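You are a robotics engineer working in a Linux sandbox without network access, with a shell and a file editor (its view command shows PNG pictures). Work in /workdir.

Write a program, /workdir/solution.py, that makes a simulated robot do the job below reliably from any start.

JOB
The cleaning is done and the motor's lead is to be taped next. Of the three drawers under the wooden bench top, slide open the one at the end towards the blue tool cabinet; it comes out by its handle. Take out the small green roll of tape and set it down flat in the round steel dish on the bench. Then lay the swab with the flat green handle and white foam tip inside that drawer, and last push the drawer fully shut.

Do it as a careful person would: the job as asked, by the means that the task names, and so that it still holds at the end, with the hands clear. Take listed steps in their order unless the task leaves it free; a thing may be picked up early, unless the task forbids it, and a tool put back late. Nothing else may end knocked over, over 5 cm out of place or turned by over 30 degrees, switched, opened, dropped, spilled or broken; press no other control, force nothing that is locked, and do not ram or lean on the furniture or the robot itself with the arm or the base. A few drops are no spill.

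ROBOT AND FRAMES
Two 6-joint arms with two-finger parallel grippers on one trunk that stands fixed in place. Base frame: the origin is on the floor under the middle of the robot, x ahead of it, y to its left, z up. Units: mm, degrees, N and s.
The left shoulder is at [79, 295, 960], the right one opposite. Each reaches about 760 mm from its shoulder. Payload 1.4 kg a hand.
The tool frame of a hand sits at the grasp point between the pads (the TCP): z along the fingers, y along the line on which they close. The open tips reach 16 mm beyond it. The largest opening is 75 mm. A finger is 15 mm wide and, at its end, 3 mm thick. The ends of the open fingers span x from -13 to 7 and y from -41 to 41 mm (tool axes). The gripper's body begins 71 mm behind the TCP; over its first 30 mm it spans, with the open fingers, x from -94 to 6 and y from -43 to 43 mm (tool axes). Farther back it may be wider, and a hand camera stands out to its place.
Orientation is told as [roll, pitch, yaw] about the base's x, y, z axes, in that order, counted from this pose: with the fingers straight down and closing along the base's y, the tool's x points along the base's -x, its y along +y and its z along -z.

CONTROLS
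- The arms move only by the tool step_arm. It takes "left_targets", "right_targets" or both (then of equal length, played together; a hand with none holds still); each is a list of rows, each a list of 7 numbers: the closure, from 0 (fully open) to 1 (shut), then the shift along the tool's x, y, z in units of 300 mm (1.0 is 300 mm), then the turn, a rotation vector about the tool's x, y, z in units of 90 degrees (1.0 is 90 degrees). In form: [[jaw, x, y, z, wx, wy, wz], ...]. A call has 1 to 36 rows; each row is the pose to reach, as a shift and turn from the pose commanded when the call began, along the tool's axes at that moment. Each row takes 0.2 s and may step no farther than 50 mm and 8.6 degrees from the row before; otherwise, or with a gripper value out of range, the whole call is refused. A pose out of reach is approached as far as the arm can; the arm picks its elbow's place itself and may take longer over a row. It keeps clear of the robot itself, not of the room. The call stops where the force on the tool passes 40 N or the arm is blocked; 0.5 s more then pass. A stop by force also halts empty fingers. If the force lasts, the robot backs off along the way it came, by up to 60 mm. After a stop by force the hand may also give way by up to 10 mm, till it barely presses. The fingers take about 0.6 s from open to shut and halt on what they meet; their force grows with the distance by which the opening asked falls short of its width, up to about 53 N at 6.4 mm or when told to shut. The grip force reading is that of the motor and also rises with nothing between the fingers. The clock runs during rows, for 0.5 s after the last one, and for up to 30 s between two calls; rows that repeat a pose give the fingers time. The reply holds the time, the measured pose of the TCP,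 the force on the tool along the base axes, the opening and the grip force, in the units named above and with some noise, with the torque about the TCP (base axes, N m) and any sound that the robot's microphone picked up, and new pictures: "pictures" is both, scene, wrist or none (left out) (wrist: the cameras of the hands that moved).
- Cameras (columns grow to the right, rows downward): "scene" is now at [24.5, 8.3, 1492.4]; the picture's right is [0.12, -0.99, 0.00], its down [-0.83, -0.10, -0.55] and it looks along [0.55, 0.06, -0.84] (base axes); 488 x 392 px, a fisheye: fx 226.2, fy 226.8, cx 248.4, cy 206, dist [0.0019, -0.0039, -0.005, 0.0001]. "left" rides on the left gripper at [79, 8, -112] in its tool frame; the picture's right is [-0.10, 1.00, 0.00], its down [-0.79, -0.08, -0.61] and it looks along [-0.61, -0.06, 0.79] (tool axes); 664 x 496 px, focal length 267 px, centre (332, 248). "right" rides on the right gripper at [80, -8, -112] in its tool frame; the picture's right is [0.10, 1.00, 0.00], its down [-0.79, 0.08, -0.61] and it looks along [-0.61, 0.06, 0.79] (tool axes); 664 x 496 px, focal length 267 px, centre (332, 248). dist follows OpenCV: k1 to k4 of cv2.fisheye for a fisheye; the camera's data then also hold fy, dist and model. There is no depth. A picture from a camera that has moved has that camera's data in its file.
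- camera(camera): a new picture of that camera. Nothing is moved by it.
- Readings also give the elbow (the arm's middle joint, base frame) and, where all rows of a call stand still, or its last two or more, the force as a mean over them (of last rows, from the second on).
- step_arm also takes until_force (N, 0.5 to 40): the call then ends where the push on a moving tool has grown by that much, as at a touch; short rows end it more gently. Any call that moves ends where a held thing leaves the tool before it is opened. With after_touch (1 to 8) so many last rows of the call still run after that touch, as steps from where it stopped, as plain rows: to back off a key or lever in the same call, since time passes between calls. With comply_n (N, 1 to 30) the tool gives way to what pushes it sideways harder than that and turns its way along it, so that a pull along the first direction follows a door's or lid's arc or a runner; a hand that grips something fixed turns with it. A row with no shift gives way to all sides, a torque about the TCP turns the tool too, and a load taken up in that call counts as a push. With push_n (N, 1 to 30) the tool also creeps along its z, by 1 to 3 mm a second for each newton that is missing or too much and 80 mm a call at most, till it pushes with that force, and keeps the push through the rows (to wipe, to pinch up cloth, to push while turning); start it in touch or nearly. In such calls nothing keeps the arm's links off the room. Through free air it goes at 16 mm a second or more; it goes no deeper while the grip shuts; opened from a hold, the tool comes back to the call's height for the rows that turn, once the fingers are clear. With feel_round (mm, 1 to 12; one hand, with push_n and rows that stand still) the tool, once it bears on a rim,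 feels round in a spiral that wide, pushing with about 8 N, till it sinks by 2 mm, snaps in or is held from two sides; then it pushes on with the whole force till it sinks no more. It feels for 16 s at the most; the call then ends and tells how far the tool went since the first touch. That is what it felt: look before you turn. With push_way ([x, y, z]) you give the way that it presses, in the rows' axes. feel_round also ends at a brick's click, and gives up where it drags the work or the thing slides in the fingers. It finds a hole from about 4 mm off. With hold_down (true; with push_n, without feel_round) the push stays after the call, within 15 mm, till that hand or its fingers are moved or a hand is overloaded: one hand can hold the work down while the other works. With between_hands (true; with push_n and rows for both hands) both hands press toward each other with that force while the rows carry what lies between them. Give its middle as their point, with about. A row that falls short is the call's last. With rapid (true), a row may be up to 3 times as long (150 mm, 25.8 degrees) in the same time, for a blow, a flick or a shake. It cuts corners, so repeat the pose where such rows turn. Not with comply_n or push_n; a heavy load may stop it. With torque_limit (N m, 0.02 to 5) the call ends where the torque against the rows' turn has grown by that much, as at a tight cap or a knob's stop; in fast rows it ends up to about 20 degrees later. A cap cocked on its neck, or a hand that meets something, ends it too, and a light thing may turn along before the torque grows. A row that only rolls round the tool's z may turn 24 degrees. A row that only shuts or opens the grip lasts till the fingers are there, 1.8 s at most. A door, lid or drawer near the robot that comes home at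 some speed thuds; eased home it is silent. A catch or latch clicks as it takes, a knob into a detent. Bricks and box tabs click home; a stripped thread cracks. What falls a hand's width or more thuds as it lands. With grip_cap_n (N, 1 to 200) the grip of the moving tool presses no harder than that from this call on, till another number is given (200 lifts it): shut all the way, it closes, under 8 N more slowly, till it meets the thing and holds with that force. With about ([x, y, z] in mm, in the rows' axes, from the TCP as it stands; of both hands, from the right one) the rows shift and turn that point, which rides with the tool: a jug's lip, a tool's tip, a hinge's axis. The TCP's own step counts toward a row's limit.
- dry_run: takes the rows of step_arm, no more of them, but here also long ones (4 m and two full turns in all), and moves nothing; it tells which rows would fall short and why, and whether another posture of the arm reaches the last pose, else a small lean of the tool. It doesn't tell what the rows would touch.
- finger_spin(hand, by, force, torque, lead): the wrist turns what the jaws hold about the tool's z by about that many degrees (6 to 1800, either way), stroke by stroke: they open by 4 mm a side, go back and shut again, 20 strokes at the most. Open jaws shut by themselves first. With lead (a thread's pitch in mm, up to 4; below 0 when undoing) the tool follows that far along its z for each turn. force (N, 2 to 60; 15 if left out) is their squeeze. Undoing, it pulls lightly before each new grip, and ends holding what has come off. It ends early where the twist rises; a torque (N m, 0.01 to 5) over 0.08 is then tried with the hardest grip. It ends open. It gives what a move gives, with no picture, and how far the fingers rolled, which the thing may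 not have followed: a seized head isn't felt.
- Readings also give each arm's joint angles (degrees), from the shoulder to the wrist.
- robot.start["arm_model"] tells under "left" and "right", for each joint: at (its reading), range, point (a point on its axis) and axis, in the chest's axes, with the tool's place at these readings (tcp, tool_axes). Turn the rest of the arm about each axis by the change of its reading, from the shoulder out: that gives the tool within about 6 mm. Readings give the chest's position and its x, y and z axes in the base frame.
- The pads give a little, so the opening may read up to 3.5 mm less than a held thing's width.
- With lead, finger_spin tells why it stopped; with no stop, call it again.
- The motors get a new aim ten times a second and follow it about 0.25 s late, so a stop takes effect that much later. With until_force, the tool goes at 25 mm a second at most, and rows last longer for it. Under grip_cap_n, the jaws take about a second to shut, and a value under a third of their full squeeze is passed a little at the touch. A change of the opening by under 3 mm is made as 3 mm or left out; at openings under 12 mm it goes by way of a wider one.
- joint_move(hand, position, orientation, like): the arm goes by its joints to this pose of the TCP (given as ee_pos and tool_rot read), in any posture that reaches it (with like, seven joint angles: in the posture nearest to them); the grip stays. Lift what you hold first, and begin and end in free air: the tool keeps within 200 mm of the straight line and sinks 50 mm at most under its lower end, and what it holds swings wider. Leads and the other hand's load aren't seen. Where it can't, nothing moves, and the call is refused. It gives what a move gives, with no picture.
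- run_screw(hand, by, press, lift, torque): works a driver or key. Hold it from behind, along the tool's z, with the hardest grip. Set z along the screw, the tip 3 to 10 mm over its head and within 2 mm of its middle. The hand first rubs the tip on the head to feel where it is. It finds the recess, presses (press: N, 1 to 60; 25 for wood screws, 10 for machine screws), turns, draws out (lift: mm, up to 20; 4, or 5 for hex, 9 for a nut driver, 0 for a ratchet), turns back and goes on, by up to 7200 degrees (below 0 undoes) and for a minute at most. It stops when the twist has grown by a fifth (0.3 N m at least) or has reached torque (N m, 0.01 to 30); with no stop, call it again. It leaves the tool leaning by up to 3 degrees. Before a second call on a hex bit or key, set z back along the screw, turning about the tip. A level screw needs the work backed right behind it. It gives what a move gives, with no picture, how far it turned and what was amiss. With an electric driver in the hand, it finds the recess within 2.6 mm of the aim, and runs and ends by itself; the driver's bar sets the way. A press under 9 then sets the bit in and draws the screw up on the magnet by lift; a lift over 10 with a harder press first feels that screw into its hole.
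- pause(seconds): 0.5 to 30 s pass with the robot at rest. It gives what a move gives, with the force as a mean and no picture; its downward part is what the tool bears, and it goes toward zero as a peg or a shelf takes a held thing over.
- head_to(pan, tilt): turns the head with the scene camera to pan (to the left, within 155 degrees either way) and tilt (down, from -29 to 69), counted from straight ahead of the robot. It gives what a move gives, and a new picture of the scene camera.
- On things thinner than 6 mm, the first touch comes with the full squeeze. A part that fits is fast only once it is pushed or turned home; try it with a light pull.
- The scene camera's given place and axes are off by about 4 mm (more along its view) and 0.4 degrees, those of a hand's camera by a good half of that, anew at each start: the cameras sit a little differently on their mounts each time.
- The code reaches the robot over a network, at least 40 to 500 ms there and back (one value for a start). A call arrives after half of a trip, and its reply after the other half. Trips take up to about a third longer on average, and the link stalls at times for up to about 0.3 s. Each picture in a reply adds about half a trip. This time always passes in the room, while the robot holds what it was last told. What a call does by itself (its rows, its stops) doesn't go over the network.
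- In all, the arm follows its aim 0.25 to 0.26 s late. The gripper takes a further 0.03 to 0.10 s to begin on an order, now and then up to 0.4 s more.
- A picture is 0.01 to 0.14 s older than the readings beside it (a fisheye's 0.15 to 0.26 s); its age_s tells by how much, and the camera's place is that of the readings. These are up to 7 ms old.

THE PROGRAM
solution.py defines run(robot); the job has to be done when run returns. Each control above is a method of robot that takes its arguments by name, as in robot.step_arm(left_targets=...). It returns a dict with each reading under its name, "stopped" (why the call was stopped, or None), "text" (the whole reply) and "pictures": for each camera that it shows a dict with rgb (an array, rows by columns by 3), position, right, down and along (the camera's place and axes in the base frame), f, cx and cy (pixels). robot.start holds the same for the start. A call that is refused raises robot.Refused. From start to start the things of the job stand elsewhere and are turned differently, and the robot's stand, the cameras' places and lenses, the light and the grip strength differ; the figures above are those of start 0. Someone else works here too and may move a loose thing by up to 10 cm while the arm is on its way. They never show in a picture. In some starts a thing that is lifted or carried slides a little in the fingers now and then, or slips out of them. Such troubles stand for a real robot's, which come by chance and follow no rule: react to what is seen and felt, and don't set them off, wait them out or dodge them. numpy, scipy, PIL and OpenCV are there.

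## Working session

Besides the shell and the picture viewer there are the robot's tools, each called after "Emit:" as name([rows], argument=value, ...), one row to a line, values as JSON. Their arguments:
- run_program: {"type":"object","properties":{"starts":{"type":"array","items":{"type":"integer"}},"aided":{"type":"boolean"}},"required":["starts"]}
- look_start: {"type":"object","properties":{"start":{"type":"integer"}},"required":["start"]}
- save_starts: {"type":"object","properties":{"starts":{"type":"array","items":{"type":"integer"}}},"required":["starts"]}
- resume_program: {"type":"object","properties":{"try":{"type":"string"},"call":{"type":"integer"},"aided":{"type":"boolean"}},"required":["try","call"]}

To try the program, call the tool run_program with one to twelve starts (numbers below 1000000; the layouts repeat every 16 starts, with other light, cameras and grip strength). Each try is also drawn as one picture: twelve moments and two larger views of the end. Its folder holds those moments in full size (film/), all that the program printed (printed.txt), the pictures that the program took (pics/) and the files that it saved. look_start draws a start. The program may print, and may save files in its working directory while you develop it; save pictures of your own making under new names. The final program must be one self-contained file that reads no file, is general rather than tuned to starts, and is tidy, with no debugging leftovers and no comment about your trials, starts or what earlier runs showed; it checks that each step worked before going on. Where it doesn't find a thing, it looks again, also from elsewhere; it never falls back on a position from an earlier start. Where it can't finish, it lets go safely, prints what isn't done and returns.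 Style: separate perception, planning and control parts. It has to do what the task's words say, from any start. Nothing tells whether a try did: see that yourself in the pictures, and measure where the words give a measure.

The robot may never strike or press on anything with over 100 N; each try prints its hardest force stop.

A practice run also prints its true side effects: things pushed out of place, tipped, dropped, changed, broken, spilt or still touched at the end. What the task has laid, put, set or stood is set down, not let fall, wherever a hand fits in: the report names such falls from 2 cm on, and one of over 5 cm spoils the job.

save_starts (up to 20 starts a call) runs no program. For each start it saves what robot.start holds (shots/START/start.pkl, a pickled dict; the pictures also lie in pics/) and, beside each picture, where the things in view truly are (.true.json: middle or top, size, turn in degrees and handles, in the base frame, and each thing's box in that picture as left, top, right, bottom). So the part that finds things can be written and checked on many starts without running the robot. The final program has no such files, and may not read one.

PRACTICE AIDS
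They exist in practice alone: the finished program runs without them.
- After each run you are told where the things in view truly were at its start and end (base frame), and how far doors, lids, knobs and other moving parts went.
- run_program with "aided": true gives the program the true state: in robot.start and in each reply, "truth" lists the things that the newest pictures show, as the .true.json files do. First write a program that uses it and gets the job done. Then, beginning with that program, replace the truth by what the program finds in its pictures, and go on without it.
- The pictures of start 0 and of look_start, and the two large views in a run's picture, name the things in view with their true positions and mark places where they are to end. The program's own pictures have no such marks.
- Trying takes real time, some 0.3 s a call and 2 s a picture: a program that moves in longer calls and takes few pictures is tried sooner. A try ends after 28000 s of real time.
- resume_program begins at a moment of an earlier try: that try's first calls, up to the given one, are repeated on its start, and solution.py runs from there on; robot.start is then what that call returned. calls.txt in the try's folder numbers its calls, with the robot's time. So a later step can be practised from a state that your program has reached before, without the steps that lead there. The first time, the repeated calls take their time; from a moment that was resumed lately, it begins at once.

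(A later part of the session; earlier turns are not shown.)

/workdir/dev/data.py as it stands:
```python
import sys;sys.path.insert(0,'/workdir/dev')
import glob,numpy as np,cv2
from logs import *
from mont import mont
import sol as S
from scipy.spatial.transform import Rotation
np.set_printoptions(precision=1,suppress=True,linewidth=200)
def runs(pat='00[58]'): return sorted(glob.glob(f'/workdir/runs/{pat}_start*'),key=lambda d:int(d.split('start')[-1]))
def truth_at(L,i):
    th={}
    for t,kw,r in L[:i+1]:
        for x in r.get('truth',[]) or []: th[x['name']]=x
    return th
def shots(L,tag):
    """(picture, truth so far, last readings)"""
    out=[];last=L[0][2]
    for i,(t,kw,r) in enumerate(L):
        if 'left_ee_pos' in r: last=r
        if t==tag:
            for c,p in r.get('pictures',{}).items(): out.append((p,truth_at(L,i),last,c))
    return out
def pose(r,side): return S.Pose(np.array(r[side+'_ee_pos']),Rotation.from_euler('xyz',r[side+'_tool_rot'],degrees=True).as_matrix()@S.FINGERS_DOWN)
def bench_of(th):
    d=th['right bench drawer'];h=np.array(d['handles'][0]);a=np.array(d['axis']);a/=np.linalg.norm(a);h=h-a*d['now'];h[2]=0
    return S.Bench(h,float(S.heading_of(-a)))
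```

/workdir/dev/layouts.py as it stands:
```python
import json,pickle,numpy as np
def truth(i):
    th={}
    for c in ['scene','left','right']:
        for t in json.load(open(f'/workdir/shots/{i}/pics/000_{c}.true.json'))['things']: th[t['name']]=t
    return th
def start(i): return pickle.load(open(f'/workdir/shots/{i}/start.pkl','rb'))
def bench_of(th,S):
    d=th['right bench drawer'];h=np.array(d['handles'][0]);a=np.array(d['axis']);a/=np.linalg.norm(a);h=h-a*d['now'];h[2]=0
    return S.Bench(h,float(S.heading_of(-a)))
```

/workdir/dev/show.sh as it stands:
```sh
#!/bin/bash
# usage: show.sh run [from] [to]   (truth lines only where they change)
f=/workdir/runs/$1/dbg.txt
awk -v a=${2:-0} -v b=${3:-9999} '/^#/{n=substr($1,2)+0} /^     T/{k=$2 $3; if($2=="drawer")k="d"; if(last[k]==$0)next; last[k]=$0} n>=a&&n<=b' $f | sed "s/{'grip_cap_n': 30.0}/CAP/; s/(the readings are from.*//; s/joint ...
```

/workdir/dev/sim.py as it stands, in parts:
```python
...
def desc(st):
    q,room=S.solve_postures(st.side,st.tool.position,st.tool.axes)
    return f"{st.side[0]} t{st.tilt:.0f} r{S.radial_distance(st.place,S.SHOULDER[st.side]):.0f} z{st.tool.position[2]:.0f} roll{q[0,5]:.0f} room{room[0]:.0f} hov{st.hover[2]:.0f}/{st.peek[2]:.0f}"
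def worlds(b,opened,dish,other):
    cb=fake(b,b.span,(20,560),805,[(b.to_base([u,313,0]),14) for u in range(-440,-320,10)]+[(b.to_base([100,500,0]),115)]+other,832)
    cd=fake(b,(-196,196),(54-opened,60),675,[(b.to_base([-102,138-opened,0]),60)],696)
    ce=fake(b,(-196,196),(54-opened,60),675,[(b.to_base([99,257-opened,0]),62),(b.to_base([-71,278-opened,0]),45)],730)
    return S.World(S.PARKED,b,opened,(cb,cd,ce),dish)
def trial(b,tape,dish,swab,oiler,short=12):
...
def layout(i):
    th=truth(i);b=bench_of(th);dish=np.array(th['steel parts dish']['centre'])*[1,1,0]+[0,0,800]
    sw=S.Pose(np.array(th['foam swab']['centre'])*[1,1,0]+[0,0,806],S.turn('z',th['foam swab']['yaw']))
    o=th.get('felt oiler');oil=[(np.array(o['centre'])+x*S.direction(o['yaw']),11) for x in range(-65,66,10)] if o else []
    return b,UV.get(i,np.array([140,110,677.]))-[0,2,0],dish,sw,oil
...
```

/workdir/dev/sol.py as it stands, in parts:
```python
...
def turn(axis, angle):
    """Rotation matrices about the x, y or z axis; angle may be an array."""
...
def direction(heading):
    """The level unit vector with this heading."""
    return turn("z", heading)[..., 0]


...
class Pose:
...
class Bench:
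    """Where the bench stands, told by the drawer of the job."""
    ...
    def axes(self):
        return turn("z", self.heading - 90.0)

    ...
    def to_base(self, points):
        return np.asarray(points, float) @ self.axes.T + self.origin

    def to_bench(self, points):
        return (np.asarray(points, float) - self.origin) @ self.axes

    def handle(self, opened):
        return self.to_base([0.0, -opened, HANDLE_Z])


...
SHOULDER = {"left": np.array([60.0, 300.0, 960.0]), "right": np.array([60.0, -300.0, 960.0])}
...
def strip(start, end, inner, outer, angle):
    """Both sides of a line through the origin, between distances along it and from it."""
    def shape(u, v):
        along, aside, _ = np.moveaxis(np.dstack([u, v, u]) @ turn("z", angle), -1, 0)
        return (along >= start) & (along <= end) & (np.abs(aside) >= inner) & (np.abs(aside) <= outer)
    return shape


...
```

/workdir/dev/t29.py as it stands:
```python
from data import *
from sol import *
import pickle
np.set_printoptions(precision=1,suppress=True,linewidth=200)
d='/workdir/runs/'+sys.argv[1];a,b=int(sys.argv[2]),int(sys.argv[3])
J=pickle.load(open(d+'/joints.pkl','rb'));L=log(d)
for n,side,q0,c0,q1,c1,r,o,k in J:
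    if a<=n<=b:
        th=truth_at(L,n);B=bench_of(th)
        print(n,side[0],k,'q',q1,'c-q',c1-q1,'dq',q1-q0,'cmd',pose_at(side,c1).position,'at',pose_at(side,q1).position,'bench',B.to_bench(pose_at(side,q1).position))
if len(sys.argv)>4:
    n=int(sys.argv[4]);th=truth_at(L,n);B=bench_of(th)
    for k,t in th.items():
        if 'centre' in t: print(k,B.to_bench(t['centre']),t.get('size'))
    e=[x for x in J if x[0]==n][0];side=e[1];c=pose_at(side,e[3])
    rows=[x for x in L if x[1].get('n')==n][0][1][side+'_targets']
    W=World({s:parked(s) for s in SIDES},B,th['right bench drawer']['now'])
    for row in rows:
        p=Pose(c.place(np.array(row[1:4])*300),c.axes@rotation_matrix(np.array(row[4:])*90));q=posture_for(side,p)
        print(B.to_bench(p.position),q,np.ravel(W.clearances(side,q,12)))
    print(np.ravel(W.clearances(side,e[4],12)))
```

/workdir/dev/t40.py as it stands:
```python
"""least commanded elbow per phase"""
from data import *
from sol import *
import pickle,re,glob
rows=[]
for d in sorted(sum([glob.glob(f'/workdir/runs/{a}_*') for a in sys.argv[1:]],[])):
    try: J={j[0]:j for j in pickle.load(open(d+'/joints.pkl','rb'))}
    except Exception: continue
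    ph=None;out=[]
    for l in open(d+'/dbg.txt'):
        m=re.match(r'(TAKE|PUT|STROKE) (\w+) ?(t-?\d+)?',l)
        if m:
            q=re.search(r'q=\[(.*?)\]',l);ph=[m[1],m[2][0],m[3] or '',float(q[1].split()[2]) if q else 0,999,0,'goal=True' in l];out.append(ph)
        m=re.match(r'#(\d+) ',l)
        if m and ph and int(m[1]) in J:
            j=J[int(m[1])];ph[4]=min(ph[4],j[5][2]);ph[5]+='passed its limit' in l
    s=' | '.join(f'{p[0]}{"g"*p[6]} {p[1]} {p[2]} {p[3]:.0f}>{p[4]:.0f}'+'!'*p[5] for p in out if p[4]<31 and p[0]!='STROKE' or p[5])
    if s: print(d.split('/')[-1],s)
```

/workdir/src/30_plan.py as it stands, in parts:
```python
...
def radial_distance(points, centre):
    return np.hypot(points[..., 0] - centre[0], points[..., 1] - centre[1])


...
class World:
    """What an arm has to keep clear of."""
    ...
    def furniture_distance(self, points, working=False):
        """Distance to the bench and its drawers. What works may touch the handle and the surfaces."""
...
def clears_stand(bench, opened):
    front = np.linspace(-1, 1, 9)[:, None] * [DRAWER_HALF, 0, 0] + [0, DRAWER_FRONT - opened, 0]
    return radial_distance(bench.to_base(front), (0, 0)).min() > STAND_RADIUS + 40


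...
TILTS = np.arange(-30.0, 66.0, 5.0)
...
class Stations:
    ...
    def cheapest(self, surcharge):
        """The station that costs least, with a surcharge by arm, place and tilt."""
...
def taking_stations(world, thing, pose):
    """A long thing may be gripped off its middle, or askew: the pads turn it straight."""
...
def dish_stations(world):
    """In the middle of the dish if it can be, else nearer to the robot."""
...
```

```bash
cd /workdir; cp -r src /tmp/src_v20; dev/show.sh 032_start242 43 62 | grep -v "fit \|camera\|pause" | cut -c1-220; cd dev; python3 t29.py 032_start242 44 49 | cut -c1-150;  python3 t40.py 032
```

```text
#43 t=114.2 r n=2 p=[407.8 66.2 685.1] F=[-0.5 0.6 2.4] o=75.0 g=0.1   
#44 t=115.4 r n=2 p=[406.3 69.7 684.8] F=[-2.3 -3.4 4.5] o=75.0 g=0.0   
#45 t=116.7 r n=2 p=[408.4 67.6 684.0] F=[-5.5 -2.7 9.9] o=75.0 g=0.1   
OFFSET 0.53 [0.1 3.2 8.8]
#46 t=117.9 r n=2 p=[408.5 68.3 685.4] F=[-1.0 0.0 1.1] o=75.0 g=0.1   
#47 t=119.9 r n=3 p=[408.7 68.4 685.3] F=[1.8 1.8 0.5] o=59.4 g=28.6 CAP  
     T tape [407.0 72.0 678.0] -137.0 0
#48 t=122.4 r n=5 p=[402.7 63.1 714.5] F=[0.2 1.4 0.3] o=35.0 g=0.0  stopped in row 5 (right hand): the held thing left the tool; the commanded pose is now the measured one ['stopped in row 5 (right h
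     T tape [402.0 68.0 677.0] -136.0 0
SETBACK the right arm was stopped on its way
#49 t=124.0 r n=4 p=[408.7 68.1 756.4] F=[0.6 -0.5 -2.3] o=35.0 g=0.1   
#50 joint_move
#51 t=135.6 r n=27 p=[240.4 -590.7 1046.2] F=[0.7 0.6 2.4] o=35.0 g=0.1   
#52 t=139.2 r n=14 p=[-120.3 -519.4 1003.9] F=[2.7 2.1 -1.2] o=35.0 g=0.0   
#53 head_to {'pan': 1.1438170502690224 'tilt': 55.0} 
OPENED 285.34
LOCATED tape [399.2  63.1 677. ] 0.0 [644.6 -41.7 800. ]
TAKE right t20.0 h90 [399.2  58.2 684.8] hov[ 0.  0. 70.] peek34 goal=False q=[ 45.3  64.4  74.8  26.3  13.9 -42.9]
#54 t=148.2 r n=22 p=[334.0 -213.7 1004.2] F=[1.3 -0.1 0.0] o=75.0 g=0.0   
#55 t=152.3 r n=16 p=[405.1 64.7 771.9] F=[-4.9 -3.8 2.1] o=75.0 g=0.1   
SEEN tape [404.8  63.1 676. ] 0.0 [ 0.4  1.1 -0.3]
#58 t=158.4 r n=3 p=[406.3 59.5 756.5] F=[-4.7 -4.3 1.3] o=75.0 g=0.1   
#59 t=159.9 r n=3 p=[403.0 55.6 714.9] F=[-5.3 -4.6 3.1] o=75.0 g=0.0   
#60 t=160.9 r n=1 p=[405.0 60.6 718.9] F=[-4.7 -4.5 0.8] o=75.0 g=0.1   
#61 t=162.1 r n=2 p=[405.2 57.2 716.4] F=[4.7 4.6 -1.5] o=75.0 g=0.1   
44 r 2 q [ 45.3  67.6  67.9  30.4  15.1 -43.2] c-q [ 0.1  1.2  0.  -1.5  0.2 -0.4] dq [ 0.3  0.6 -1.1  0.8  0.2 -0. ] cmd [405.8  70.8 675.2] at [406.
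45 r 2 q [ 44.8  67.8  67.8  30.4  15.5 -43.2] c-q [-0.1  2.   1.4 -2.6 -0.1 -0.4] dq [-0.5  0.2 -0.1  0.   0.4 -0.1] cmd [403.4  60.9 662.2] at [408.
46 r 2 q [ 44.8  67.6  67.7  30.6  15.5 -43.2] c-q [-0.   0.1  0.1 -0.1 -0.1 -0. ] dq [ 0.  -0.1 -0.1  0.1  0.1  0. ] cmd [408.4  67.6 684. ] at [408.
47 r 3 q [ 44.8  67.6  67.8  30.4  15.5 -43.2] c-q [-0.   0.1  0.  -0.   0.  -0.1] dq [ 0.  -0.   0.  -0.1 -0.1  0. ] cmd [408.4  67.6 684. ] at [408.
48 r 5 q [ 45.1  62.8  70.2  33.9  14.9 -43.5] c-q [0. 0. 0. 0. 0. 0.] dq [ 0.3 -4.9  2.4  3.5 -0.6 -0.4] cmd [402.7  63.1 714.5] at [402.7  63.1 714.
49 r 4 q [ 44.9  58.6  68.1  38.9  15.  -42.9] c-q [-0.2 -1.1  0.   0.2  0.3 -0. ] dq [-0.2 -4.1 -2.1  5.   0.2  0.6] cmd [411.6  69.5 765.5] at [408.
032_start215 PUTg l t20 44>31
032_start242 PUTg r t40 45>31
```

```bash
cd /workdir; dev/show.sh 032_start239 78 112 | grep -v "fit \|camera\|pause" | cut -c1-160
```

```text
#78 t=203.9 r n=1 p=[400.0 -153.7 856.5] F=[-3.1 -0.6 -0.6] o=72.4 g=0.1   
SEEN tape [ 408.5 -148.1  815.9] -0.0 [ 1.1 -3.4  0.7]
#81 t=209.6 r n=2 p=[399.4 -152.6 847.6] F=[0.5 -1.4 3.0] o=72.4 g=0.0   
#82 t=210.7 r n=2 p=[400.9 -153.9 840.0] F=[-0.8 0.4 3.0] o=72.4 g=0.1   
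#83 t=211.8 r n=2 p=[401.6 -152.2 832.2] F=[-1.4 -0.2 0.9] o=72.4 g=0.0   
#84 t=212.9 r n=2 p=[399.4 -151.4 824.6] F=[-0.3 -1.9 3.7] o=72.4 g=0.0   
#85 t=214.1 r n=2 p=[402.0 -151.8 823.2] F=[-5.4 -3.0 10.2] o=72.4 g=0.1   
OFFSET 1.82 [ 0.9 -0.2 10.4]
#86 t=215.2 r n=2 p=[402.0 -151.3 824.6] F=[3.1 1.0 -2.3] o=72.4 g=0.0   
#87 t=217.1 r n=3 p=[402.2 -151.8 824.5] F=[0.2 1.6 0.2] o=59.6 g=26.3 CAP  
     T tape [408.0 -154.0 810.0] -16.0 0
#88 t=219.4 r n=7 p=[402.9 -150.3 858.3] F=[0.5 -0.6 -4.7] o=59.6 g=26.3   
     T tape [409.0 -154.0 842.0] -16.0 1
#89 t=221.7 r n=8 p=[383.1 -163.8 889.8] F=[2.5 2.2 -1.3] o=59.6 g=25.9   
     T tape [388.0 -165.0 874.0] -16.0 1
PUT right t55.0 h15 [ 731.  -117.1  821.1] hov[-19.4  -5.2  70. ] peek58 goal=True q=[15.3 74.4 37.6 13.  -0.2  0.2]
#90 t=234.1 r n=17 p=[714.5 -119.0 911.7] F=[-10.5 -2.8 -1.4] o=59.6 g=25.6   
     T tape [719.0 -119.0 895.0] -31.0 3
     T tape [719.0 -120.0 895.0] -31.0 3
DISH (array([-0.9 -0.8 15.9]) array([ 0.2 -3.1 15.6])) (array([ 755.7 -107.4  809.5]) array([ 1.3 -2.7  0.4]))
#93 t=242.8 r n=6 p=[734.8 -111.5 873.7] F=[1.0 0.7 0.8] o=59.6 g=25.6   
     T tape [739.0 -114.0 856.0] -32.0 4
DISH (array([-1.8 -0.5 16.9]) array([ 1.2 -4.4 15.4])) (array([ 755.9 -105.2  810.4]) array([ 1.5 -3.3  0.8]))
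#96 t=250.0 r n=5 p=[730.4 -113.5 836.0] F=[-8.4 -2.8 0.3] o=59.6 g=25.9   
     T tape [735.0 -115.0 819.0] -31.0 3
     T dish [751.0 -109.0 813.0] 27.0 0
#97 t=251.1 r n=2 p=[732.0 -109.7 834.5] F=[-4.4 -1.6 0.8] o=59.6 g=25.9   
     T tape [738.0 -114.0 818.0] -31.0 4
#98 t=252.4 r n=2 p=[737.1 -112.0 833.2] F=[8.9 2.9 1.8] o=59.6 g=25.9   
     T tape [742.0 -112.0 817.0] -31.0 6
LOWERED 1.66
#99 t=253.7 r n=2 p=[738.0 -110.1 835.9] F=[14.5 5.3 -1.7] o=59.6 g=26.3   
     T tape [744.0 -112.0 817.0] -31.0 7
#100 t=255.6 r n=3 p=[739.2 -110.1 837.0] F=[-4.1 -0.9 -1.2] o=72.6 g=0.0 CAP  
     T tape [744.0 -112.0 813.0] -31.0 0
     T dish [751.0 -109.0 813.0] 26.0 0
#101 t=257.8 r n=6 p=[732.9 -113.5 873.8] F=[-11.3 -3.0 -1.5] o=72.6 g=0.1   
     T tape [742.0 -113.0 813.0] -32.0 0
     T dish [749.0 -109.0 813.0] 26.0 0
#102 t=260.5 r n=10 p=[711.0 -115.5 897.8] F=[10.8 2.8 -0.9] o=72.6 g=0.0   
   LYING [-5.9 -2.5 14.2] 0.71
#105 t=277.8 r n=36 p=[-115.8 -530.5 1007.5] F=[2.8 1.6 -0.2] o=72.6 g=0.0   
#106 t=278.9 r n=2 p=[-124.3 -520.1 1005.2] F=[1.1 -0.1 -0.5] o=72.6 g=0.2   
#107 head_to {'pan': 1.0586417654083229 'tilt': 55.0} 
OPENED 298.93
LOCATED swab [546.5 -94.2 806. ] -119.8 [ 741.9 -114.9  800. ]
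TAKE right t20.0 h60 [544.7 -97.4 817.2] hov[-4.2 -7.3 70. ] peek27 goal=False q=[ 21.6  58.   55.   51.2  12.3 -36.8]
#108 t=304.9 r n=22 p=[329.8 -207.9 1003.4] F=[-5.9 -2.4 -3.9] o=43.8 g=0.0   
#109 t=307.6 r n=10 p=[533.5 -119.7 905.7] F=[-5.1 -1.1 -1.0] o=43.8 g=0.0   
SEEN swab [545.5 -86.3 809.7] -120.78 [ 0.8 -4.1  0.4]
#112 t=313.2 r n=3 p=[536.4 -93.5 886.7] F=[1.6 0.3 1.2] o=43.8 g=0.0   
```

```bash
cd /workdir/dev; cat sim.py; ls; cat /tmp/mc.txt | head -30
```

```text
from data import *
from layouts import truth
from dataclasses import replace
import time,pickle
HEAD=pickle.load(open('/workdir/shots/0/start.pkl','rb'))['pictures']['scene']
def head_axes(pan,tilt):
    R=S.turn('z',pan)@S.turn('y',tilt);return dict(along=R[:,0],right=-R[:,1],down=-R[:,2])
def fake(b,us,vs,z,discs,height):
    top=S.TopView([],b,us,vs,z);m=np.zeros(top.u.shape,bool)
    for c,r in discs: m|=S.radial_distance(top.points,c)<r
    view=S.scene_view(dict(HEAD,**head_axes(S.heading_of(b.to_base([-50.,60,0])),55)),np.zeros(3),S.PARKED);top=S.TopView([view],b,us,vs,z)
    return S.Clutter(top,m,height)
def tape_uv():
    out={}
    for d in runs('01[467]'):
        L=log(d);th=next(truth_at(L,i) for i in range(len(L)) if 'insulating tape' in truth_at(L,i))
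        if 'insulating tape' in th:
            b=bench_of(th);out[int(d.split('start')[-1])%16]=b.to_bench(th['insulating tape']['centre'])+[0,th['right bench drawer']['now'],0]
    return out
try: UV=pickle.load(open('/workdir/dev/uv.pkl','rb'))
except Exception: UV=tape_uv();pickle.dump(UV,open('/workdir/dev/uv.pkl','wb'))
def desc(st):
    q,room=S.solve_postures(st.side,st.tool.position,st.tool.axes)
    return f"{st.side[0]} t{st.tilt:.0f} r{S.radial_distance(st.place,S.SHOULDER[st.side]):.0f} z{st.tool.position[2]:.0f} roll{q[0,5]:.0f} room{room[0]:.0f} hov{st.hover[2]:.0f}/{st.peek[2]:.0f}"
def worlds(b,opened,dish,other):
    cb=fake(b,b.span,(20,560),805,[(b.to_base([u,313,0]),14) for u in range(-440,-320,10)]+[(b.to_base([100,500,0]),115)]+other,832)
    cd=fake(b,(-196,196),(54-opened,60),675,[(b.to_base([-102,138-opened,0]),60)],696)
    ce=fake(b,(-196,196),(54-opened,60),675,[(b.to_base([99,257-opened,0]),62),(b.to_base([-71,278-opened,0]),45)],730)
    return S.World(S.PARKED,b,opened,(cb,cd,ce),dish)
def trial(b,tape,dish,swab,oiler,short=12):
    g=S.plan_stroke(S.World(S.PARKED,b),S.TRAVELS);opened=g.goal-short;out=f"{g.side[0]}{g.goal}"
    for thing in (S.TAPE,S.SWAB):
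        P=S.Pose(b.to_base(tape-[0,opened,0]),np.eye(3)) if thing is S.TAPE else swab
        other=oiler+([(swab.place([x,0,0]),12) for x in range(-60,61,10)] if thing is S.TAPE else [])
        t0=time.time();out+=f"\n    {thing.name}:"
        for k in range(5):
            W=worlds(b,opened,dish,other);I=S.Itinerary(W,thing)
            take=I.taking(P);st=S.plan_access(W,thing,P,take)
            if st: out+=f" (c{take and take.cost} slide {st.side[0]}{st.goal})";P=P.shifted((opened-st.goal+4)*b.inward);opened=st.goal-4;continue
            put=take and I.setting(take.side,take.tilt)
            if not put: out+=f" FAIL take {S.taking_stations(W,thing,P).cost.min():.0f} goal {I.ends[0][0].cost.min():.0f}";break
            a,f,_=W.clearances(take.side,S.posture_for(take.side,take.tool),thing.opening,working=True)
            out+=f" [{desc(take)} a{a[0]:.0f} f{f[0]:.0f} > {desc(put)}] c{take.cost:.0f}"
            if put.is_goal: break
            P=S.Pose(put.place,S.turn('z',S.heading_of(put.tool.axes[:,1])-90))
        out+=f" (g{I.ends[0][0].cost.min():.0f}) {time.time()-t0:.0f}s"
    g=S.plan_stroke(S.World(S.PARKED,b,opened),[0.,opened/2]);out+=f"  shut {g.side[0]}{g.goal}"
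    return out
def layout(i):
    th=truth(i);b=bench_of(th);dish=np.array(th['steel parts dish']['centre'])*[1,1,0]+[0,0,800]
    sw=S.Pose(np.array(th['foam swab']['centre'])*[1,1,0]+[0,0,806],S.turn('z',th['foam swab']['yaw']))
    o=th.get('felt oiler');oil=[(np.array(o['centre'])+x*S.direction(o['yaw']),11) for x in range(-65,66,10)] if o else []
    return b,UV.get(i,np.array([140,110,677.]))-[0,2,0],dish,sw,oil
if __name__=='__main__':
    for i in map(int,sys.argv[1:]): print(i,trial(*layout(i)),flush=True)
a.txt
again.py
b.txt
bf.pkl
build.sh
c1.py
c2.py
cam.py
data.py
ed.py
ends.py
final.py
fromrun.py
harness.py
ik.py
kin.py
layouts.py
lint.py
logs.py
mc.py
mont.py
newfit.py
p1.py
p10.py
p2.py
p3.py
p4.py
p5.py
p6.py
p7.py
p8.py
p9.py
probe_pitch.py
replay.py
show.sh
sim.py
sol.py
spy.py
survey.py
t1.py
t10.py
t11.py
t12.py
t12b.py
t12c.py
t13.py
t14.py
t15.py
t16.py
t17.py
t18.py
t19.py
t2.py
t20.py
t21.py
t22.py
t23.py
t24.py
t25.py
t26.py
t27.py
t28.py
t29.py
t3.py
t30.py
t31.py
t32.py
t33.py
t34.py
t35.py
t36.py
t37.py
t38.py
t39.py
t4.py
t40.py
t41.py
t42.py
t5.py
t6.py
t7.py
t7b.py
t8.py
t9.py
uv.pkl
vp.py
x0.py
x1.py
x2.py
x3.py
x4.py
layout 0 tape [ 55.2 128.1 677. ] opened [298.0, 324.0]
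       -44  -18    8   34   60   86  112  138  164
 190       #  15   14   14     #    #    #    #   X 
 164       #    #  14   14   16   40    X    X   76 
 138       #    #  14   14   14   15   19   22   57 
 112       #    #  16   16   16   16   21   77   51'
  98       #  25   26   22   17   33   41'   X    X 
  86       #  38   27   30   38'   X    X    X    X 
layout 1 tape [ 47.4 143.  677. ] opened [298.0, 324.0]
       -44  -18    8   34   60   86  112  138  164
 190       #  38   37   37     #    #    #    #   X 
 164       #    #  40   46   47   50   58   68   48 
 138       #    #  33   38   46   46   46   47   58 
 112       #    #  34   36   44   46   47   54   57 
  98       #  60   49   49   46   51   54   71    X 
  86       #  87   59   60   63   71   72    X    X 
layout 2 tape [ 62.2 147.9 677. ] opened [278.0, 324.0]
       -44  -18    8   34   60   86  112  138  164
 190       #  21   28   28     #    #    #    #   X 
 164       #    #  19   27   29   33   33   49   38 
 138       #    #  16   21   25   27   27   24   26 
 112       #    #  17   22   28   28   28   32   48 
  98       #  48   35   33   31   31   31   35   69 
  86       #  76   45   46   37   37   37   59    X 
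layout 3 tape [ 79.9 124.6 677. ] opened [298.0, 324.0]
       -44  -18    8   34   60   86  112  138  164
 190       #  11   10   13     #    #    #    #   X 
 164       #    #  10   12   25   42   46   48'  52 
 138       #    #  10   11   17   30   32   33   34 
 112       #    #  11   13   21   26   29   29   34 
```

```bash
cd /workdir/dev; cat > t43.py <<'E'
from sim import *
np.set_printoptions(precision=0,suppress=True)
for i in range(16):
    b,t,d,sw,oil=layout(i)
    r=lambda p:[round(S.radial_distance(np.array(p),s)) for s in S.SHOULDER.values()]
    print(i,f'hd {b.heading:.0f} robot',b.to_bench([0,0,0])[:2],'tape',t[:2],'dish',b.to_bench(d)[:2],r(d),'swab',b.to_bench(sw.position)[:2],r(sw.position),'handle',r(b.handle(0)),r(b.handle(300)),'tape',r(b.to_base(t-[0,300,0])))
E
python3 t43.py; grep -l "random\|rng" *.py
```

```text
0 hd 45 robot [-351. -522.] tape [ 55. 128.] dish [-107.  212.] [633, 904] swab [-354.  102.] [405, 834] handle [585, 698] [521, 403] tape [583, 541]
1 hd -45 robot [ 499. -172.] tape [ 47. 143.] dish [-52. 281.] [689, 747] swab [207. 125.] [468, 463] handle [420, 673] [247, 770] tape [270, 666]
2 hd -45 robot [ 399. -372.] tape [ 62. 148.] dish [-42. 120.] [688, 656] swab [122. 151.] [693, 520] handle [561, 581] [281, 597] tape [398, 507]
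3 hd 45 robot [-401. -422.] tape [ 80. 125.] dish [-221.  318.] [599, 913] swab [-263.   48.] [376, 650] handle [595, 610] [586, 326] tape [651, 474]
4 hd 45 robot [-351. -522.] tape [ 75. 138.] dish [-165.  345.] [708, 1039] swab [  2. 127.] [654, 824] handle [585, 698] [521, 403] tape [605, 557]
5 hd -45 robot [ 399. -272.] tape [86. 87.] dish [ 28. 302.] [752, 628] swab [197. 186.] [629, 423] handle [464, 569] [202, 635] tape [236, 521]
6 hd 90 robot [-501. -422.] tape [ 33. 102.] dish [-295.  205.] [358, 938] swab [-194.   75.] [316, 834] handle [458, 846] [476, 610] tape [480, 707]
7 hd 45 robot [-451. -522.] tape [104. 116.] dish [-213.  220.] [635, 912] swab [-340.  179.] [527, 882] handle [676, 719] [622, 438] tape [730, 590]
8 hd -45 robot [ 349. -422.] tape [115. 110.] dish [-59. 267.] [872, 722] swab [117.  75.] [667, 469] handle [599, 545] [307, 535] tape [402, 404]
9 hd 45 robot [-551. -422.] tape [ 30. 141.] dish [-156.  209.] [678, 813] swab [-347.  117.] [469, 710] handle [740, 662] [733, 416] tape [750, 542]
10 hd 45 robot [-351. -522.] tape [137. 135.] dish [-197.  333.] [682, 1030] swab [-194.  185.] [558, 882] handle [585, 698] [521, 403] tape [666, 576]
11 hd -45 robot [ 399. -372.] tape [157. 110.] dish [ 15. 220.] [772, 648] swab [-33.  83.] [650, 634] handle [561, 581] [281, 597] tape [352, 418]
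12 hd -45 robot [ 449. -322.] tape [126. 115.] dish [ 68. 259.] [761, 640] swab [153. 129.] [622, 505] handle [529, 622] [273, 661] tape [314, 507]
13 hd -45 robot [ 399. -272.] tape [ 78. 133.] dish [ 44. 264.] [713, 595] swab [164. 132.] [573, 431] handle [464, 569] [202, 635] tape [282, 512]
14 hd -45 robot [ 399. -372.] tape [122.  89.] dish [  1. 240.] [794, 671] swab [109. 102.] [644, 509] handle [561, 581] [281, 597] tape [331, 457]
15 hd -45 robot [ 349. -322.] tape [129. 130.] dish [-112.  290.] [808, 724] swab [ 25. 129.] [625, 531] handle [500, 523] [213, 568] tape [323, 403]
ik.py
kin.py
newfit.py
p2.py
p5.py
p6.py
sol.py
t17.py
t34.py
x2.py
```

```bash
cd /workdir/dev; cat > t44.py <<'E'
"""random layouts like the 16"""
from sim import *
import multiprocessing as mp
np.set_printoptions(precision=0,suppress=True)
def make(seed):
    g=np.random.default_rng(seed);hd=g.choice([45,45,-45,-45,0,0,90,-90])
    while True:
        rob=np.array([g.integers(-13,13)*50.,-22-g.integers(3,14)*50.,0])
        b=S.Bench(np.zeros(3),float(hd));b=replace(b,origin=-(rob@b.axes.T))
        tape=np.array([g.uniform(30,160),g.uniform(87,150),677.])
        dish=b.to_base([g.uniform(-300,70),g.uniform(120,345),800]);sw=b.to_base([g.uniform(-355,210),g.uniform(48,190),806])
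        r=lambda p:min(S.radial_distance(np.array(p),s) for s in S.SHOULDER.values())
        if not(400<r(b.handle(0))<680 and r(b.to_base(tape-[0,300,0]))<600 and 340<r(dish)<730 and 300<r(sw)<660 and np.linalg.norm(dish-sw)>140): continue
        if not S.clears_stand(b,330) or b.handle(0)[0]<300 or dish[0]<200 or sw[0]<280: continue
        W=S.World(S.PARKED,b)
        corners=np.array([[x,y,790.] for x in(-90,176) for y in np.linspace(-445,445,9)])
        if W.furniture_distance(corners).min()<8: continue
        return b,tape,dish,S.Pose(sw,S.turn('z',g.uniform(0,360))),[],rob,hd
def one(seed):
    b,tape,dish,sw,oil,rob,hd=make(seed)
    try: out=trial(b,tape,dish,sw,oil)
    except S.Setback as e: out='FAIL '+str(e)
    r=lambda p:[round(S.radial_distance(np.array(p),s)) for s in S.SHOULDER.values()]
    print(seed,'hd',hd,'rob',rob[:2],'tape',tape[:2],'dish',r(dish),'swab',r(sw.position),'handle',r(b.handle(0)),r(b.handle(300)),out,flush=True)
if __name__=='__main__': mp.Pool(2).map(one,range(int(sys.argv[1]),int(sys.argv[2])),1)
E
export OMP_NUM_THREADS=1 OPENBLAS_NUM_THREADS=1; timeout 570 python3 t44.py 0 100 > /tmp/t44.txt 2>&1; grep -c "^[0-9]" /tmp/t44.txt; grep -B2 FAIL /tmp/t44.txt | cut -c1-260 | grep "FAIL\|^[0-9]"
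```

```text
100
4 hd 0 rob [ 150. -522.] tape [108. 130.] dish [615, 722] swab [678, 626] handle [486, 645] [221, 478] FAIL no arm can slide the drawer
8 hd 0 rob [ 100. -422.] tape [ 39. 132.] dish [546, 798] swab [606, 555] handle [414, 539] [209, 405] FAIL no arm can slide the drawer
9 hd -45 rob [ -50. -672.] tape [ 88. 140.] dish [1101, 653] swab [1014, 499] handle [895, 434] [621, 168] FAIL no arm can slide the drawer
19 hd 0 rob [  50. -472.] tape [124. 115.] dish [660, 796] swab [469, 770] handle [482, 541] [274, 367] FAIL no arm can slide the drawer
20 hd -90 rob [ 300. -622.] tape [159.  92.] dish [1141, 574] swab [1062, 541] handle [953, 402] [667, 241] r310.0
    tape: FAIL take inf goal 5 (g5) 9s
24 hd -45 rob [ 200. -472.] tape [ 41. 143.] dish [865, 568] swab [723, 659] handle [644, 429] [346, 379] l230.0
    swab: FAIL take inf goal 2 (g2) 9s  shut l0.0
28 hd 0 rob [   0. -522.] tape [ 53. 120.] dish [629, 693] swab [560, 799] handle [551, 551] [341, 341] FAIL no arm can slide the drawer
30 hd 45 rob [   0. -622.] tape [133. 123.] dish [592, 1122] swab [461, 926] handle [405, 832] [183, 554] FAIL no arm can slide the drawer
33 hd -90 rob [ 550. -272.] tape [138. 138.] dish [1026, 709] swab [902, 555] handle [753, 491] [560, 590] r250.0
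    tape: FAIL take 2 goal inf (ginf) 13s
40 hd 0 rob [-350. -522.] tape [ 60. 107.] dish [829, 694] swab [895, 629] handle [797, 465] [670, 170] FAIL no arm can slide the drawer
41 hd 0 rob [-250. -522.] tape [151.  91.] dish [816, 621] swab [689, 643] handle [718, 465] [573, 170] FAIL no arm can slide the drawer
43 hd 0 rob [   0. -422.] tape [70. 88.] dish [618, 604] swab [481, 741] handle [470, 470] [306, 306] FAIL no arm can slide the drawer
44 hd 0 rob [-100. -522.] tape [ 64. 100.] dish [714, 760] swab [587, 751] handle [611, 503] [432, 257] FAIL no arm can slide the drawer
49 hd 45 rob [   0. -622.] tape [ 58. 134.] dish [545, 1091] swab [436, 900] handle [405, 832] [183, 554] FAIL no arm can slide the drawer
51 hd -45 rob [-100. -672.] tape [ 72. 147.] dish [1133, 646] swab [963, 660] handle [913, 423] [647, 137] FAIL no arm can slide the drawer
55 hd -90 rob [ 400. -572.] tape [ 58. 101.] dish [1248, 724] swab [1096, 543] handle [936, 435] [665, 341] r310.0
    tape: FAIL take 3 goal inf (ginf) 15s
57 hd 45 rob [ 100. -672.] tape [ 55. 128.] dish [606, 1176] swab [587, 976] handle [423, 913] [137, 647] FAIL no arm can slide the drawer
58 hd 0 rob [-250. -472.] tape [ 62. 100.] dish [797, 565] swab [604, 533] handle [687, 415] [561, 123] FAIL no arm can slide the drawer
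60 hd 45 rob [  50. -672.] tape [ 53. 114.] dish [649, 1198] swab [520, 1005] handle [434, 895] [168, 621] FAIL no arm can slide the drawer
61 hd -45 rob [-100. -672.] tape [ 40. 106.] dish [1061, 723] swab [998, 468] handle [913, 423] [647, 137] FAIL no arm can slide the drawer
63 hd -45 rob [-200. -672.] tape [ 33. 113.] dish [1181, 657] swab [1002, 609] handle [957, 419] [707, 121] FAIL no arm can slide the drawer
64 hd 0 rob [ 350. -522.] tape [129. 131.] dish [718, 1025] swab [549, 744] handle [465, 797] [170, 670] FAIL no arm can slide the drawer
66 hd -90 rob [ 300. -672.] tape [74. 95.] dish [1156, 596] swab [1137, 647] handle [1001, 443] [714, 251] r310.0
    swab: FAIL take inf goal 2 (g2) 3s  shut r0.0
81 hd 45 rob [ 100. -672.] tape [137. 115.] dish [669, 1117] swab [585, 1135] handle [423, 913] [137, 647] FAIL no arm can slide the drawer
82 hd 0 rob [ 100. -422.] tape [ 81. 142.] dish [582, 876] swab [474, 717] handle [414, 539] [209, 405] FAIL no arm can slide the drawer
83 hd 0 rob [-250. -472.] tape [112. 106.] dish [698, 629] swab [868, 527] handle [687, 415] [561, 123] FAIL no arm can slide the drawer
84 hd 0 rob [-400. -472.] tape [ 72. 125.] dish [1033, 710] swab [1007, 572] handle [812, 424] [709, 150] FAIL no arm can slide the drawer
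85 hd 0 rob [ -50. -472.] tape [98. 96.] dish [600, 657] swab [809, 599] handle [541, 482] [367, 274] FAIL no arm can slide the drawer
90 hd 0 rob [-400. -472.] tape [ 69. 100.] dish [760, 562] swab [798, 478] handle [812, 424] [709, 150] FAIL no arm can slide the drawer
91 hd 0 rob [-400. -472.] tape [101. 106.] dish [890, 711] swab [912, 555] handle [812, 424] [709, 150] FAIL no arm can slide the drawer
98 hd -45 rob [ 250. -672.] tape [95. 87.] dish [1006, 729] swab [929, 581] handle [842, 592] [542, 436] r310.0
    tape: FAIL take 23 goal inf (ginf) 5s
```

```bash
cd /workdir/dev; cat > t45.py <<'E'
"""reach limits for swab and dish"""
from sim import *
import multiprocessing as mp
b,tape,dish,sw,oil=layout(11)
W=worlds(b,290,b.to_base([-400,200,800]),[])
sh=S.SHOULDER['right'];az=15.
def swab(r):
    out=f'{r}: '
    for a in range(0,181,15):
        p=sh*[1,1,0]+r*S.direction(az)+[0,0,806]
        st=S.taking_stations(W,S.SWAB,S.Pose(p,S.turn('z',az+a)));c=st.cost.min()
        out+=f'{c:4.0f}/{S.TILTS[np.unravel_index(st.cost.argmin(),st.cost.shape)[2]]:<3.0f}' if np.isfinite(c) else '   X    '
    return out
def dishes(r):
    st=S.dish_stations(replace(W,dish=sh*[1,1,0]+r*S.direction(az)+[0,0,800]))
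    if not np.isfinite(st.cost.min()): return f'{r} X'
    s=st.cheapest(0.0);return f'{r} c{s.cost:.0f} {desc(s)}'
if __name__=='__main__':
    print('     '+''.join(f'{a:5d}   ' for a in range(0,181,15)))
    print('\n'.join(mp.Pool(2).map(swab,range(540,761,20))))
    print('\n'.join(mp.Pool(2).map(dishes,range(690,761,5))))
E
export OMP_NUM_THREADS=1; python3 t45.py; grep -n "^SWAB = \|^TAPE = " -A8 ../src/20_perception.py; grep -n "class Thing" -A32 ../src/20_perception.py
```

```text
         0      15      30      45      60      75      90     105     120     135     150     165     180   
540:    3/20    3/20    3/20    4/25    5/30    7/30   16/-20   7/30    5/30    4/25    3/20    3/20    3/20 
560:    3/25    3/25    4/25    4/30    5/40    9/40   18/45    9/40    5/40    4/30    4/25    3/25    3/25 
580:    3/30    4/30    4/30    5/35    8/45   17/40   31/40   17/40    8/45    5/35    4/30    4/30    3/30 
600:    4/35    4/35    4/35    6/45    8/45   18/45   36/45   18/45    8/45    6/45    4/35    4/35    4/35 
620:    4/40    4/40    5/40    8/45   16/50   28/50   53/50   28/50   16/50    8/45    5/40    4/40    4/40 
640:    4/45    5/45    6/45   11/45   23/45   39/50    X      39/50   23/45   11/45    6/45    5/45    4/45 
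660:    5/45    8/45   12/45   20/50   34/50    X       X       X      34/50   20/50   12/45    8/45    5/45 
680:   12/50   15/50   20/50   31/50   50/50    X       X       X      50/50   31/50   20/50   15/50   12/50 
700:   21/50   24/50   29/50   44/50    X       X       X       X       X      53/50   35/50   24/50   21/50 
720:   29/50   32/50   41/50   65/50    X       X       X       X       X      95/50   71/50   62/50   59/50 
740:    X       X       X       X       X       X       X       X       X       X       X       X       X    
760:    X       X       X       X       X       X       X       X       X       X       X       X       X    
690 c27 r t50 r690 z817 roll0 room8 hov70/66
695 c28 r t55 r695 z821 roll0 room20 hov70/58
700 c30 r t55 r700 z821 roll0 room15 hov70/58
705 c34 r t55 r705 z821 roll0 room10 hov70/58
710 c37 r t55 r700 z821 roll0 room15 hov70/58
715 c40 r t60 r715 z833 roll0 room15 hov70/42
720 c42 r t60 r715 z833 roll-0 room15 hov70/42
725 c44 r t60 r715 z833 roll0 room15 hov70/42
730 c48 r t60 r720 z833 roll0 room10 hov70/42
735 c53 r t60 r725 z833 roll0 room5 hov70/42
740 X
745 X
750 X
755 X
760 X
744:TAPE = Thing(
745-    name="tape", match=tape_match, least_match=0.55, seen_at=15.0, outline=tape_outline, spin=0.0,
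746-    marks=circle(TAPE_RADIUS, TAPE_HEIGHT / 2, 10),
747-    balls=np.vstack([np.c_[circle(TAPE_RADIUS - 5, z, 12), np.full(12, 5.0)] for z in (-4.5, 4.5)]),
748-    rest=TAPE_HEIGHT / 2, width=2 * TAPE_RADIUS, widest=2 * TAPE_RADIUS, opening=FULL_OPENING,
749-    gripped_at=np.array([-2.0, 0.0, 9.0]), least_tilt=-30.0, most_slant=30.0, is_round=True)
750:SWAB = Thing(
751-    name="swab", match=swab_match, least_match=0.75, seen_at=7.0, outline=swab_outline, spin=5.0,
752-    marks=np.outer(np.linspace(-50, 50, 5), [1, 0, 0]) + 4 * UP,
753-    balls=np.array(list(product(np.linspace(6 - SWAB_HALF, SWAB_HALF - 6, 9), (-4, 4), [0], [6.0]))),
754-    rest=6.0, width=SWAB_WIDTH, widest=FOAM_WIDTH, opening=44.0,
755-    gripped_at=np.array([0.0, 0.0, 11.0]), least_tilt=-20.0, most_slant=10.0, is_round=False)
720:class Thing:
721-    name: str
722-    match: Callable          # finds it in a top view
723-    least_match: float
724-    seen_at: float           # height at which it shows in a top view
725-    outline: Callable        # finds it close up
726-    spin: float              # doubt about its heading
727-    marks: np.ndarray        # points of it that a hand's camera should see
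728-    balls: np.ndarray        # what it fills
729-    rest: float              # height of its origin as it lies
730-    width: float             # between the pads
731-    widest: float            # the same at its widest
732-    opening: float           # of the fingers that come for it
733-    gripped_at: np.ndarray   # its origin in the tool frame
734-    least_tilt: float        # of the tool that holds it
735-    most_slant: float        # of itself when it is set down
736-    is_round: bool
737-
738-    @property
739-    def headroom(self):
740-        """The rise of the tool at which the fingertips are clear of it."""
741-        return 2 * self.rest + 15.0
742-
743-
744-TAPE = Thing(
745-    name="tape", match=tape_match, least_match=0.55, seen_at=15.0, outline=tape_outline, spin=0.0,
746-    marks=circle(TAPE_RADIUS, TAPE_HEIGHT / 2, 10),
747-    balls=np.vstack([np.c_[circle(TAPE_RADIUS - 5, z, 12), np.full(12, 5.0)] for z in (-4.5, 4.5)]),
748-    rest=TAPE_HEIGHT / 2, width=2 * TAPE_RADIUS, widest=2 * TAPE_RADIUS, opening=FULL_OPENING,
749-    gripped_at=np.array([-2.0, 0.0, 9.0]), least_tilt=-30.0, most_slant=30.0, is_round=True)
750-SWAB = Thing(
751-    name="swab", match=swab_match, least_match=0.75, seen_at=7.0, outline=swab_outline, spin=5.0,
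752-    marks=np.outer(np.linspace(-50, 50, 5), [1, 0, 0]) + 4 * UP,
```

```bash
cd /workdir/dev; python3 - <<'E'
s=open('t44.py').read()
s=s.replace("hd=g.choice([45,45,-45,-45,0,0,90,-90])","hd=g.choice([45]*6+[-45]*7+[90,-90])")
s=s.replace("rob=np.array([g.integers(-13,13)*50.,-22-g.integers(3,14)*50.,0])","rob=np.array([-np.sign(hd)*g.integers(6,13)*50.,-22-g.integers(2,12)*50.,0])")
s=s.replace("340<r(dish)<730 and 300<r(sw)<660","340<r(dish)<730 and 300<r(sw)<670")
open('t44.py','w').write(s)
E
export OMP_NUM_THREADS=1 OPENBLAS_NUM_THREADS=1; python3 t44.py 0 200 > /tmp/t44.txt 2>&1; grep -c "^[0-9]" /tmp/t44.txt
```

```text
Still running in the background as job /tmp/bash_jobs.1000/613acbf01e17 (pid 14011).
```

```bash
cd /workdir/dev; sleep 240; cat > t46.py <<'E'
import re,sys,collections
T=re.split(r'(?m)^(?=\d+ hd)',open(sys.argv[1]).read())[1:];print(len(T))
for t in sorted(T,key=lambda t:(re.search(r'FAIL.*',t) or [''])[0][:12]):
    if 'FAIL' in t or 'Error' in t:
        h=t.split('\n')[0].replace('. ',' ').replace('.]',']');f=[l.strip()[:5]+re.search(r'FAIL.*?(\(|$)',l)[0] for l in t.split('\n')[1:] if 'FAIL' in l]
        print(h[:150],*f)
E
python3 t46.py /tmp/t44.txt
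```

```text
180
9 hd -45 rob [ 300 -422] tape [151 135] dish [788, 730] swab [727, 573] handle [593, 499] [295, 488] l270.0 tape:FAIL take 2 goal inf (
81 hd 45 rob [-300 -522] tape [41 94] dish [608, 1036] swab [489, 858] handle [541, 693] [471, 394] l310.0 tape:FAIL take 5 goal inf (
24 hd 45 rob [-400 -522] tape [67 88] dish [586, 815] swab [480, 871] handle [629, 707] [571, 418] l310.0 tape:FAIL take inf goal 5 (
56 hd 45 rob [-350 -472] tape [ 30 145] dish [667, 856] swab [665, 733] handle [563, 649] [526, 355] r310.0 swab:FAIL take inf goal 3 (
91 hd -45 rob [ 400 -222] tape [141  93] dish [684, 649] swab [658, 883] handle [418, 571] [172, 660] l310.0 swab:FAIL take inf goal 1 (
106 hd -45 rob [ 350 -222] tape [133 115] dish [749, 703] swab [596, 815] handle [403, 521] [132, 617] l250.0 tape:FAIL take inf goal 33 (
121 hd 45 rob [-400 -472] tape [135  88] dish [595, 949] swab [484, 772] handle [610, 658] [576, 371] r310.0 tape:FAIL take inf goal 7 (
130 hd -45 rob [ 400 -222] tape [153 109] dish [722, 844] swab [599, 705] handle [418, 571] [172, 660] l310.0 tape:FAIL take inf goal 45 (
146 hd 90 rob [-550 -472] tape [ 84 123] dish [536, 1090] swab [663, 1099] handle [519, 914] [506, 680] l310.0 swab:FAIL take inf goal 3 (
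149 hd 45 rob [-350 -522] tape [ 90 141] dish [660, 1037] swab [670, 771] handle [584, 698] [521, 403] l310.0 swab:FAIL take inf goal 3 (
```

```bash
cd /workdir/dev; grep -n "TAPE\b\|SWAB\b" ../src/*.py | grep -v "^../src/10" | cut -c8-150; cat mc.py; python3 t46.py /tmp/t44.txt | tail -n +1 | head -1; grep -A2 "^81 \|^9 " /tmp/t44.txt | cut -c1-200
```

```text
20_perception.py:744:TAPE = Thing(
20_perception.py:750:SWAB = Thing(
30_plan.py:475:              + (DISH_FLOOR + TAPE.rest) * UP)
30_plan.py:476:    rim = circle(DISH_RADIUS, DISH_HEIGHT - DISH_FLOOR - TAPE.rest, 16)
30_plan.py:477:    return Stations(world, TAPE, places, headings, 0.3 * nearer, margin=5.0, landmark=rim)
30_plan.py:537:        goal = dish_stations(world) if thing is TAPE else drawer_stations(world, thing)
60_job.py:127:                likenesses = find_likenesses(TAPE, views, self.bench, strictness=0.6)
60_job.py:162:            decoys = self.decoys if thing is TAPE else [self.dish]
60_job.py:164:            if min(map(tries_at, found), default=2) < 2 and (dish or thing is not TAPE):
60_job.py:175:        if thing is TAPE:
60_job.py:331:        if station.is_goal and thing is TAPE:
60_job.py:447:            return setting_pose(station, TAPE, self.grip.hold, seen.pose.position - self.dish, seen.skew)
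60_job.py:472:             ("set the tape in the dish", lambda: job.bring(TAPE), 12),
60_job.py:473:             ("lay the swab in the drawer", lambda: job.bring(SWAB), 12),
"""where on the drawer floor can the tape be taken from?"""
from sim import *
for i in map(int,sys.argv[1:]):
    b,tape,dish,swab,oil=layout(i)
    g=S.plan_stroke(S.World(S.PARKED,b),S.TRAVELS);other=oil+[(swab.place([x,0,0]),12) for x in range(-60,61,10)]
    opens=[g.goal-12]+([324.] if S.clears_stand(b,328.) else [])
    Ws=[worlds(b,o,dish,other) for o in opens];Is=[S.Itinerary(W,S.TAPE) for W in Ws]
    print('layout',i,'tape',tape,'opened',opens)
    us=np.arange(164,-50,-26.)[::-1]
    print('     ',' '.join(f'{u:4.0f}' for u in us))
    for v in (190,164,138,112,98,86):
        line=''
        for u in us:
            p=b.to_base([u,v-opens[0],677.]);cs=[]
            if Ws[0].things_distance(p[None])[0]<28: line+='    #';continue
            for o,I in zip(opens,Is):
                t=I.taking(S.Pose(b.to_base([u,v-o,677.]),np.eye(3)))
                if t: cs.append(t.cost);break
            line+=(f'{cs[0]:4.0f}'+("'" if o!=opens[0] else ' ') if cs else '   X ')
        print(f'{v:4d}  ',line,flush=True)
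191
9 hd -45 rob [ 300. -422.] tape [151. 135.] dish [788, 730] swab [727, 573] handle [593, 499] [295, 488] l270.0
    tape: FAIL take 2 goal inf (ginf) 21s
    swab: [r t40 r573 z816 roll-60 room17 hov70/27 a35 f40 > r t40 r441 z684 roll20 room105 hov70/27] c28 (g1) 8s  shut l0.0
--
81 hd 45 rob [-300. -522.] tape [41. 94.] dish [608, 1036] swab [489, 858] handle [541, 693] [471, 394] l310.0
    tape: FAIL take 5 goal inf (ginf) 14s
    swab: [l t10 r489 z817 roll7 room36 hov70/27 a75 f40 > l t10 r507 z685 roll73 room29 hov70/27] c5 (g3) 8s  shut l0.0
```

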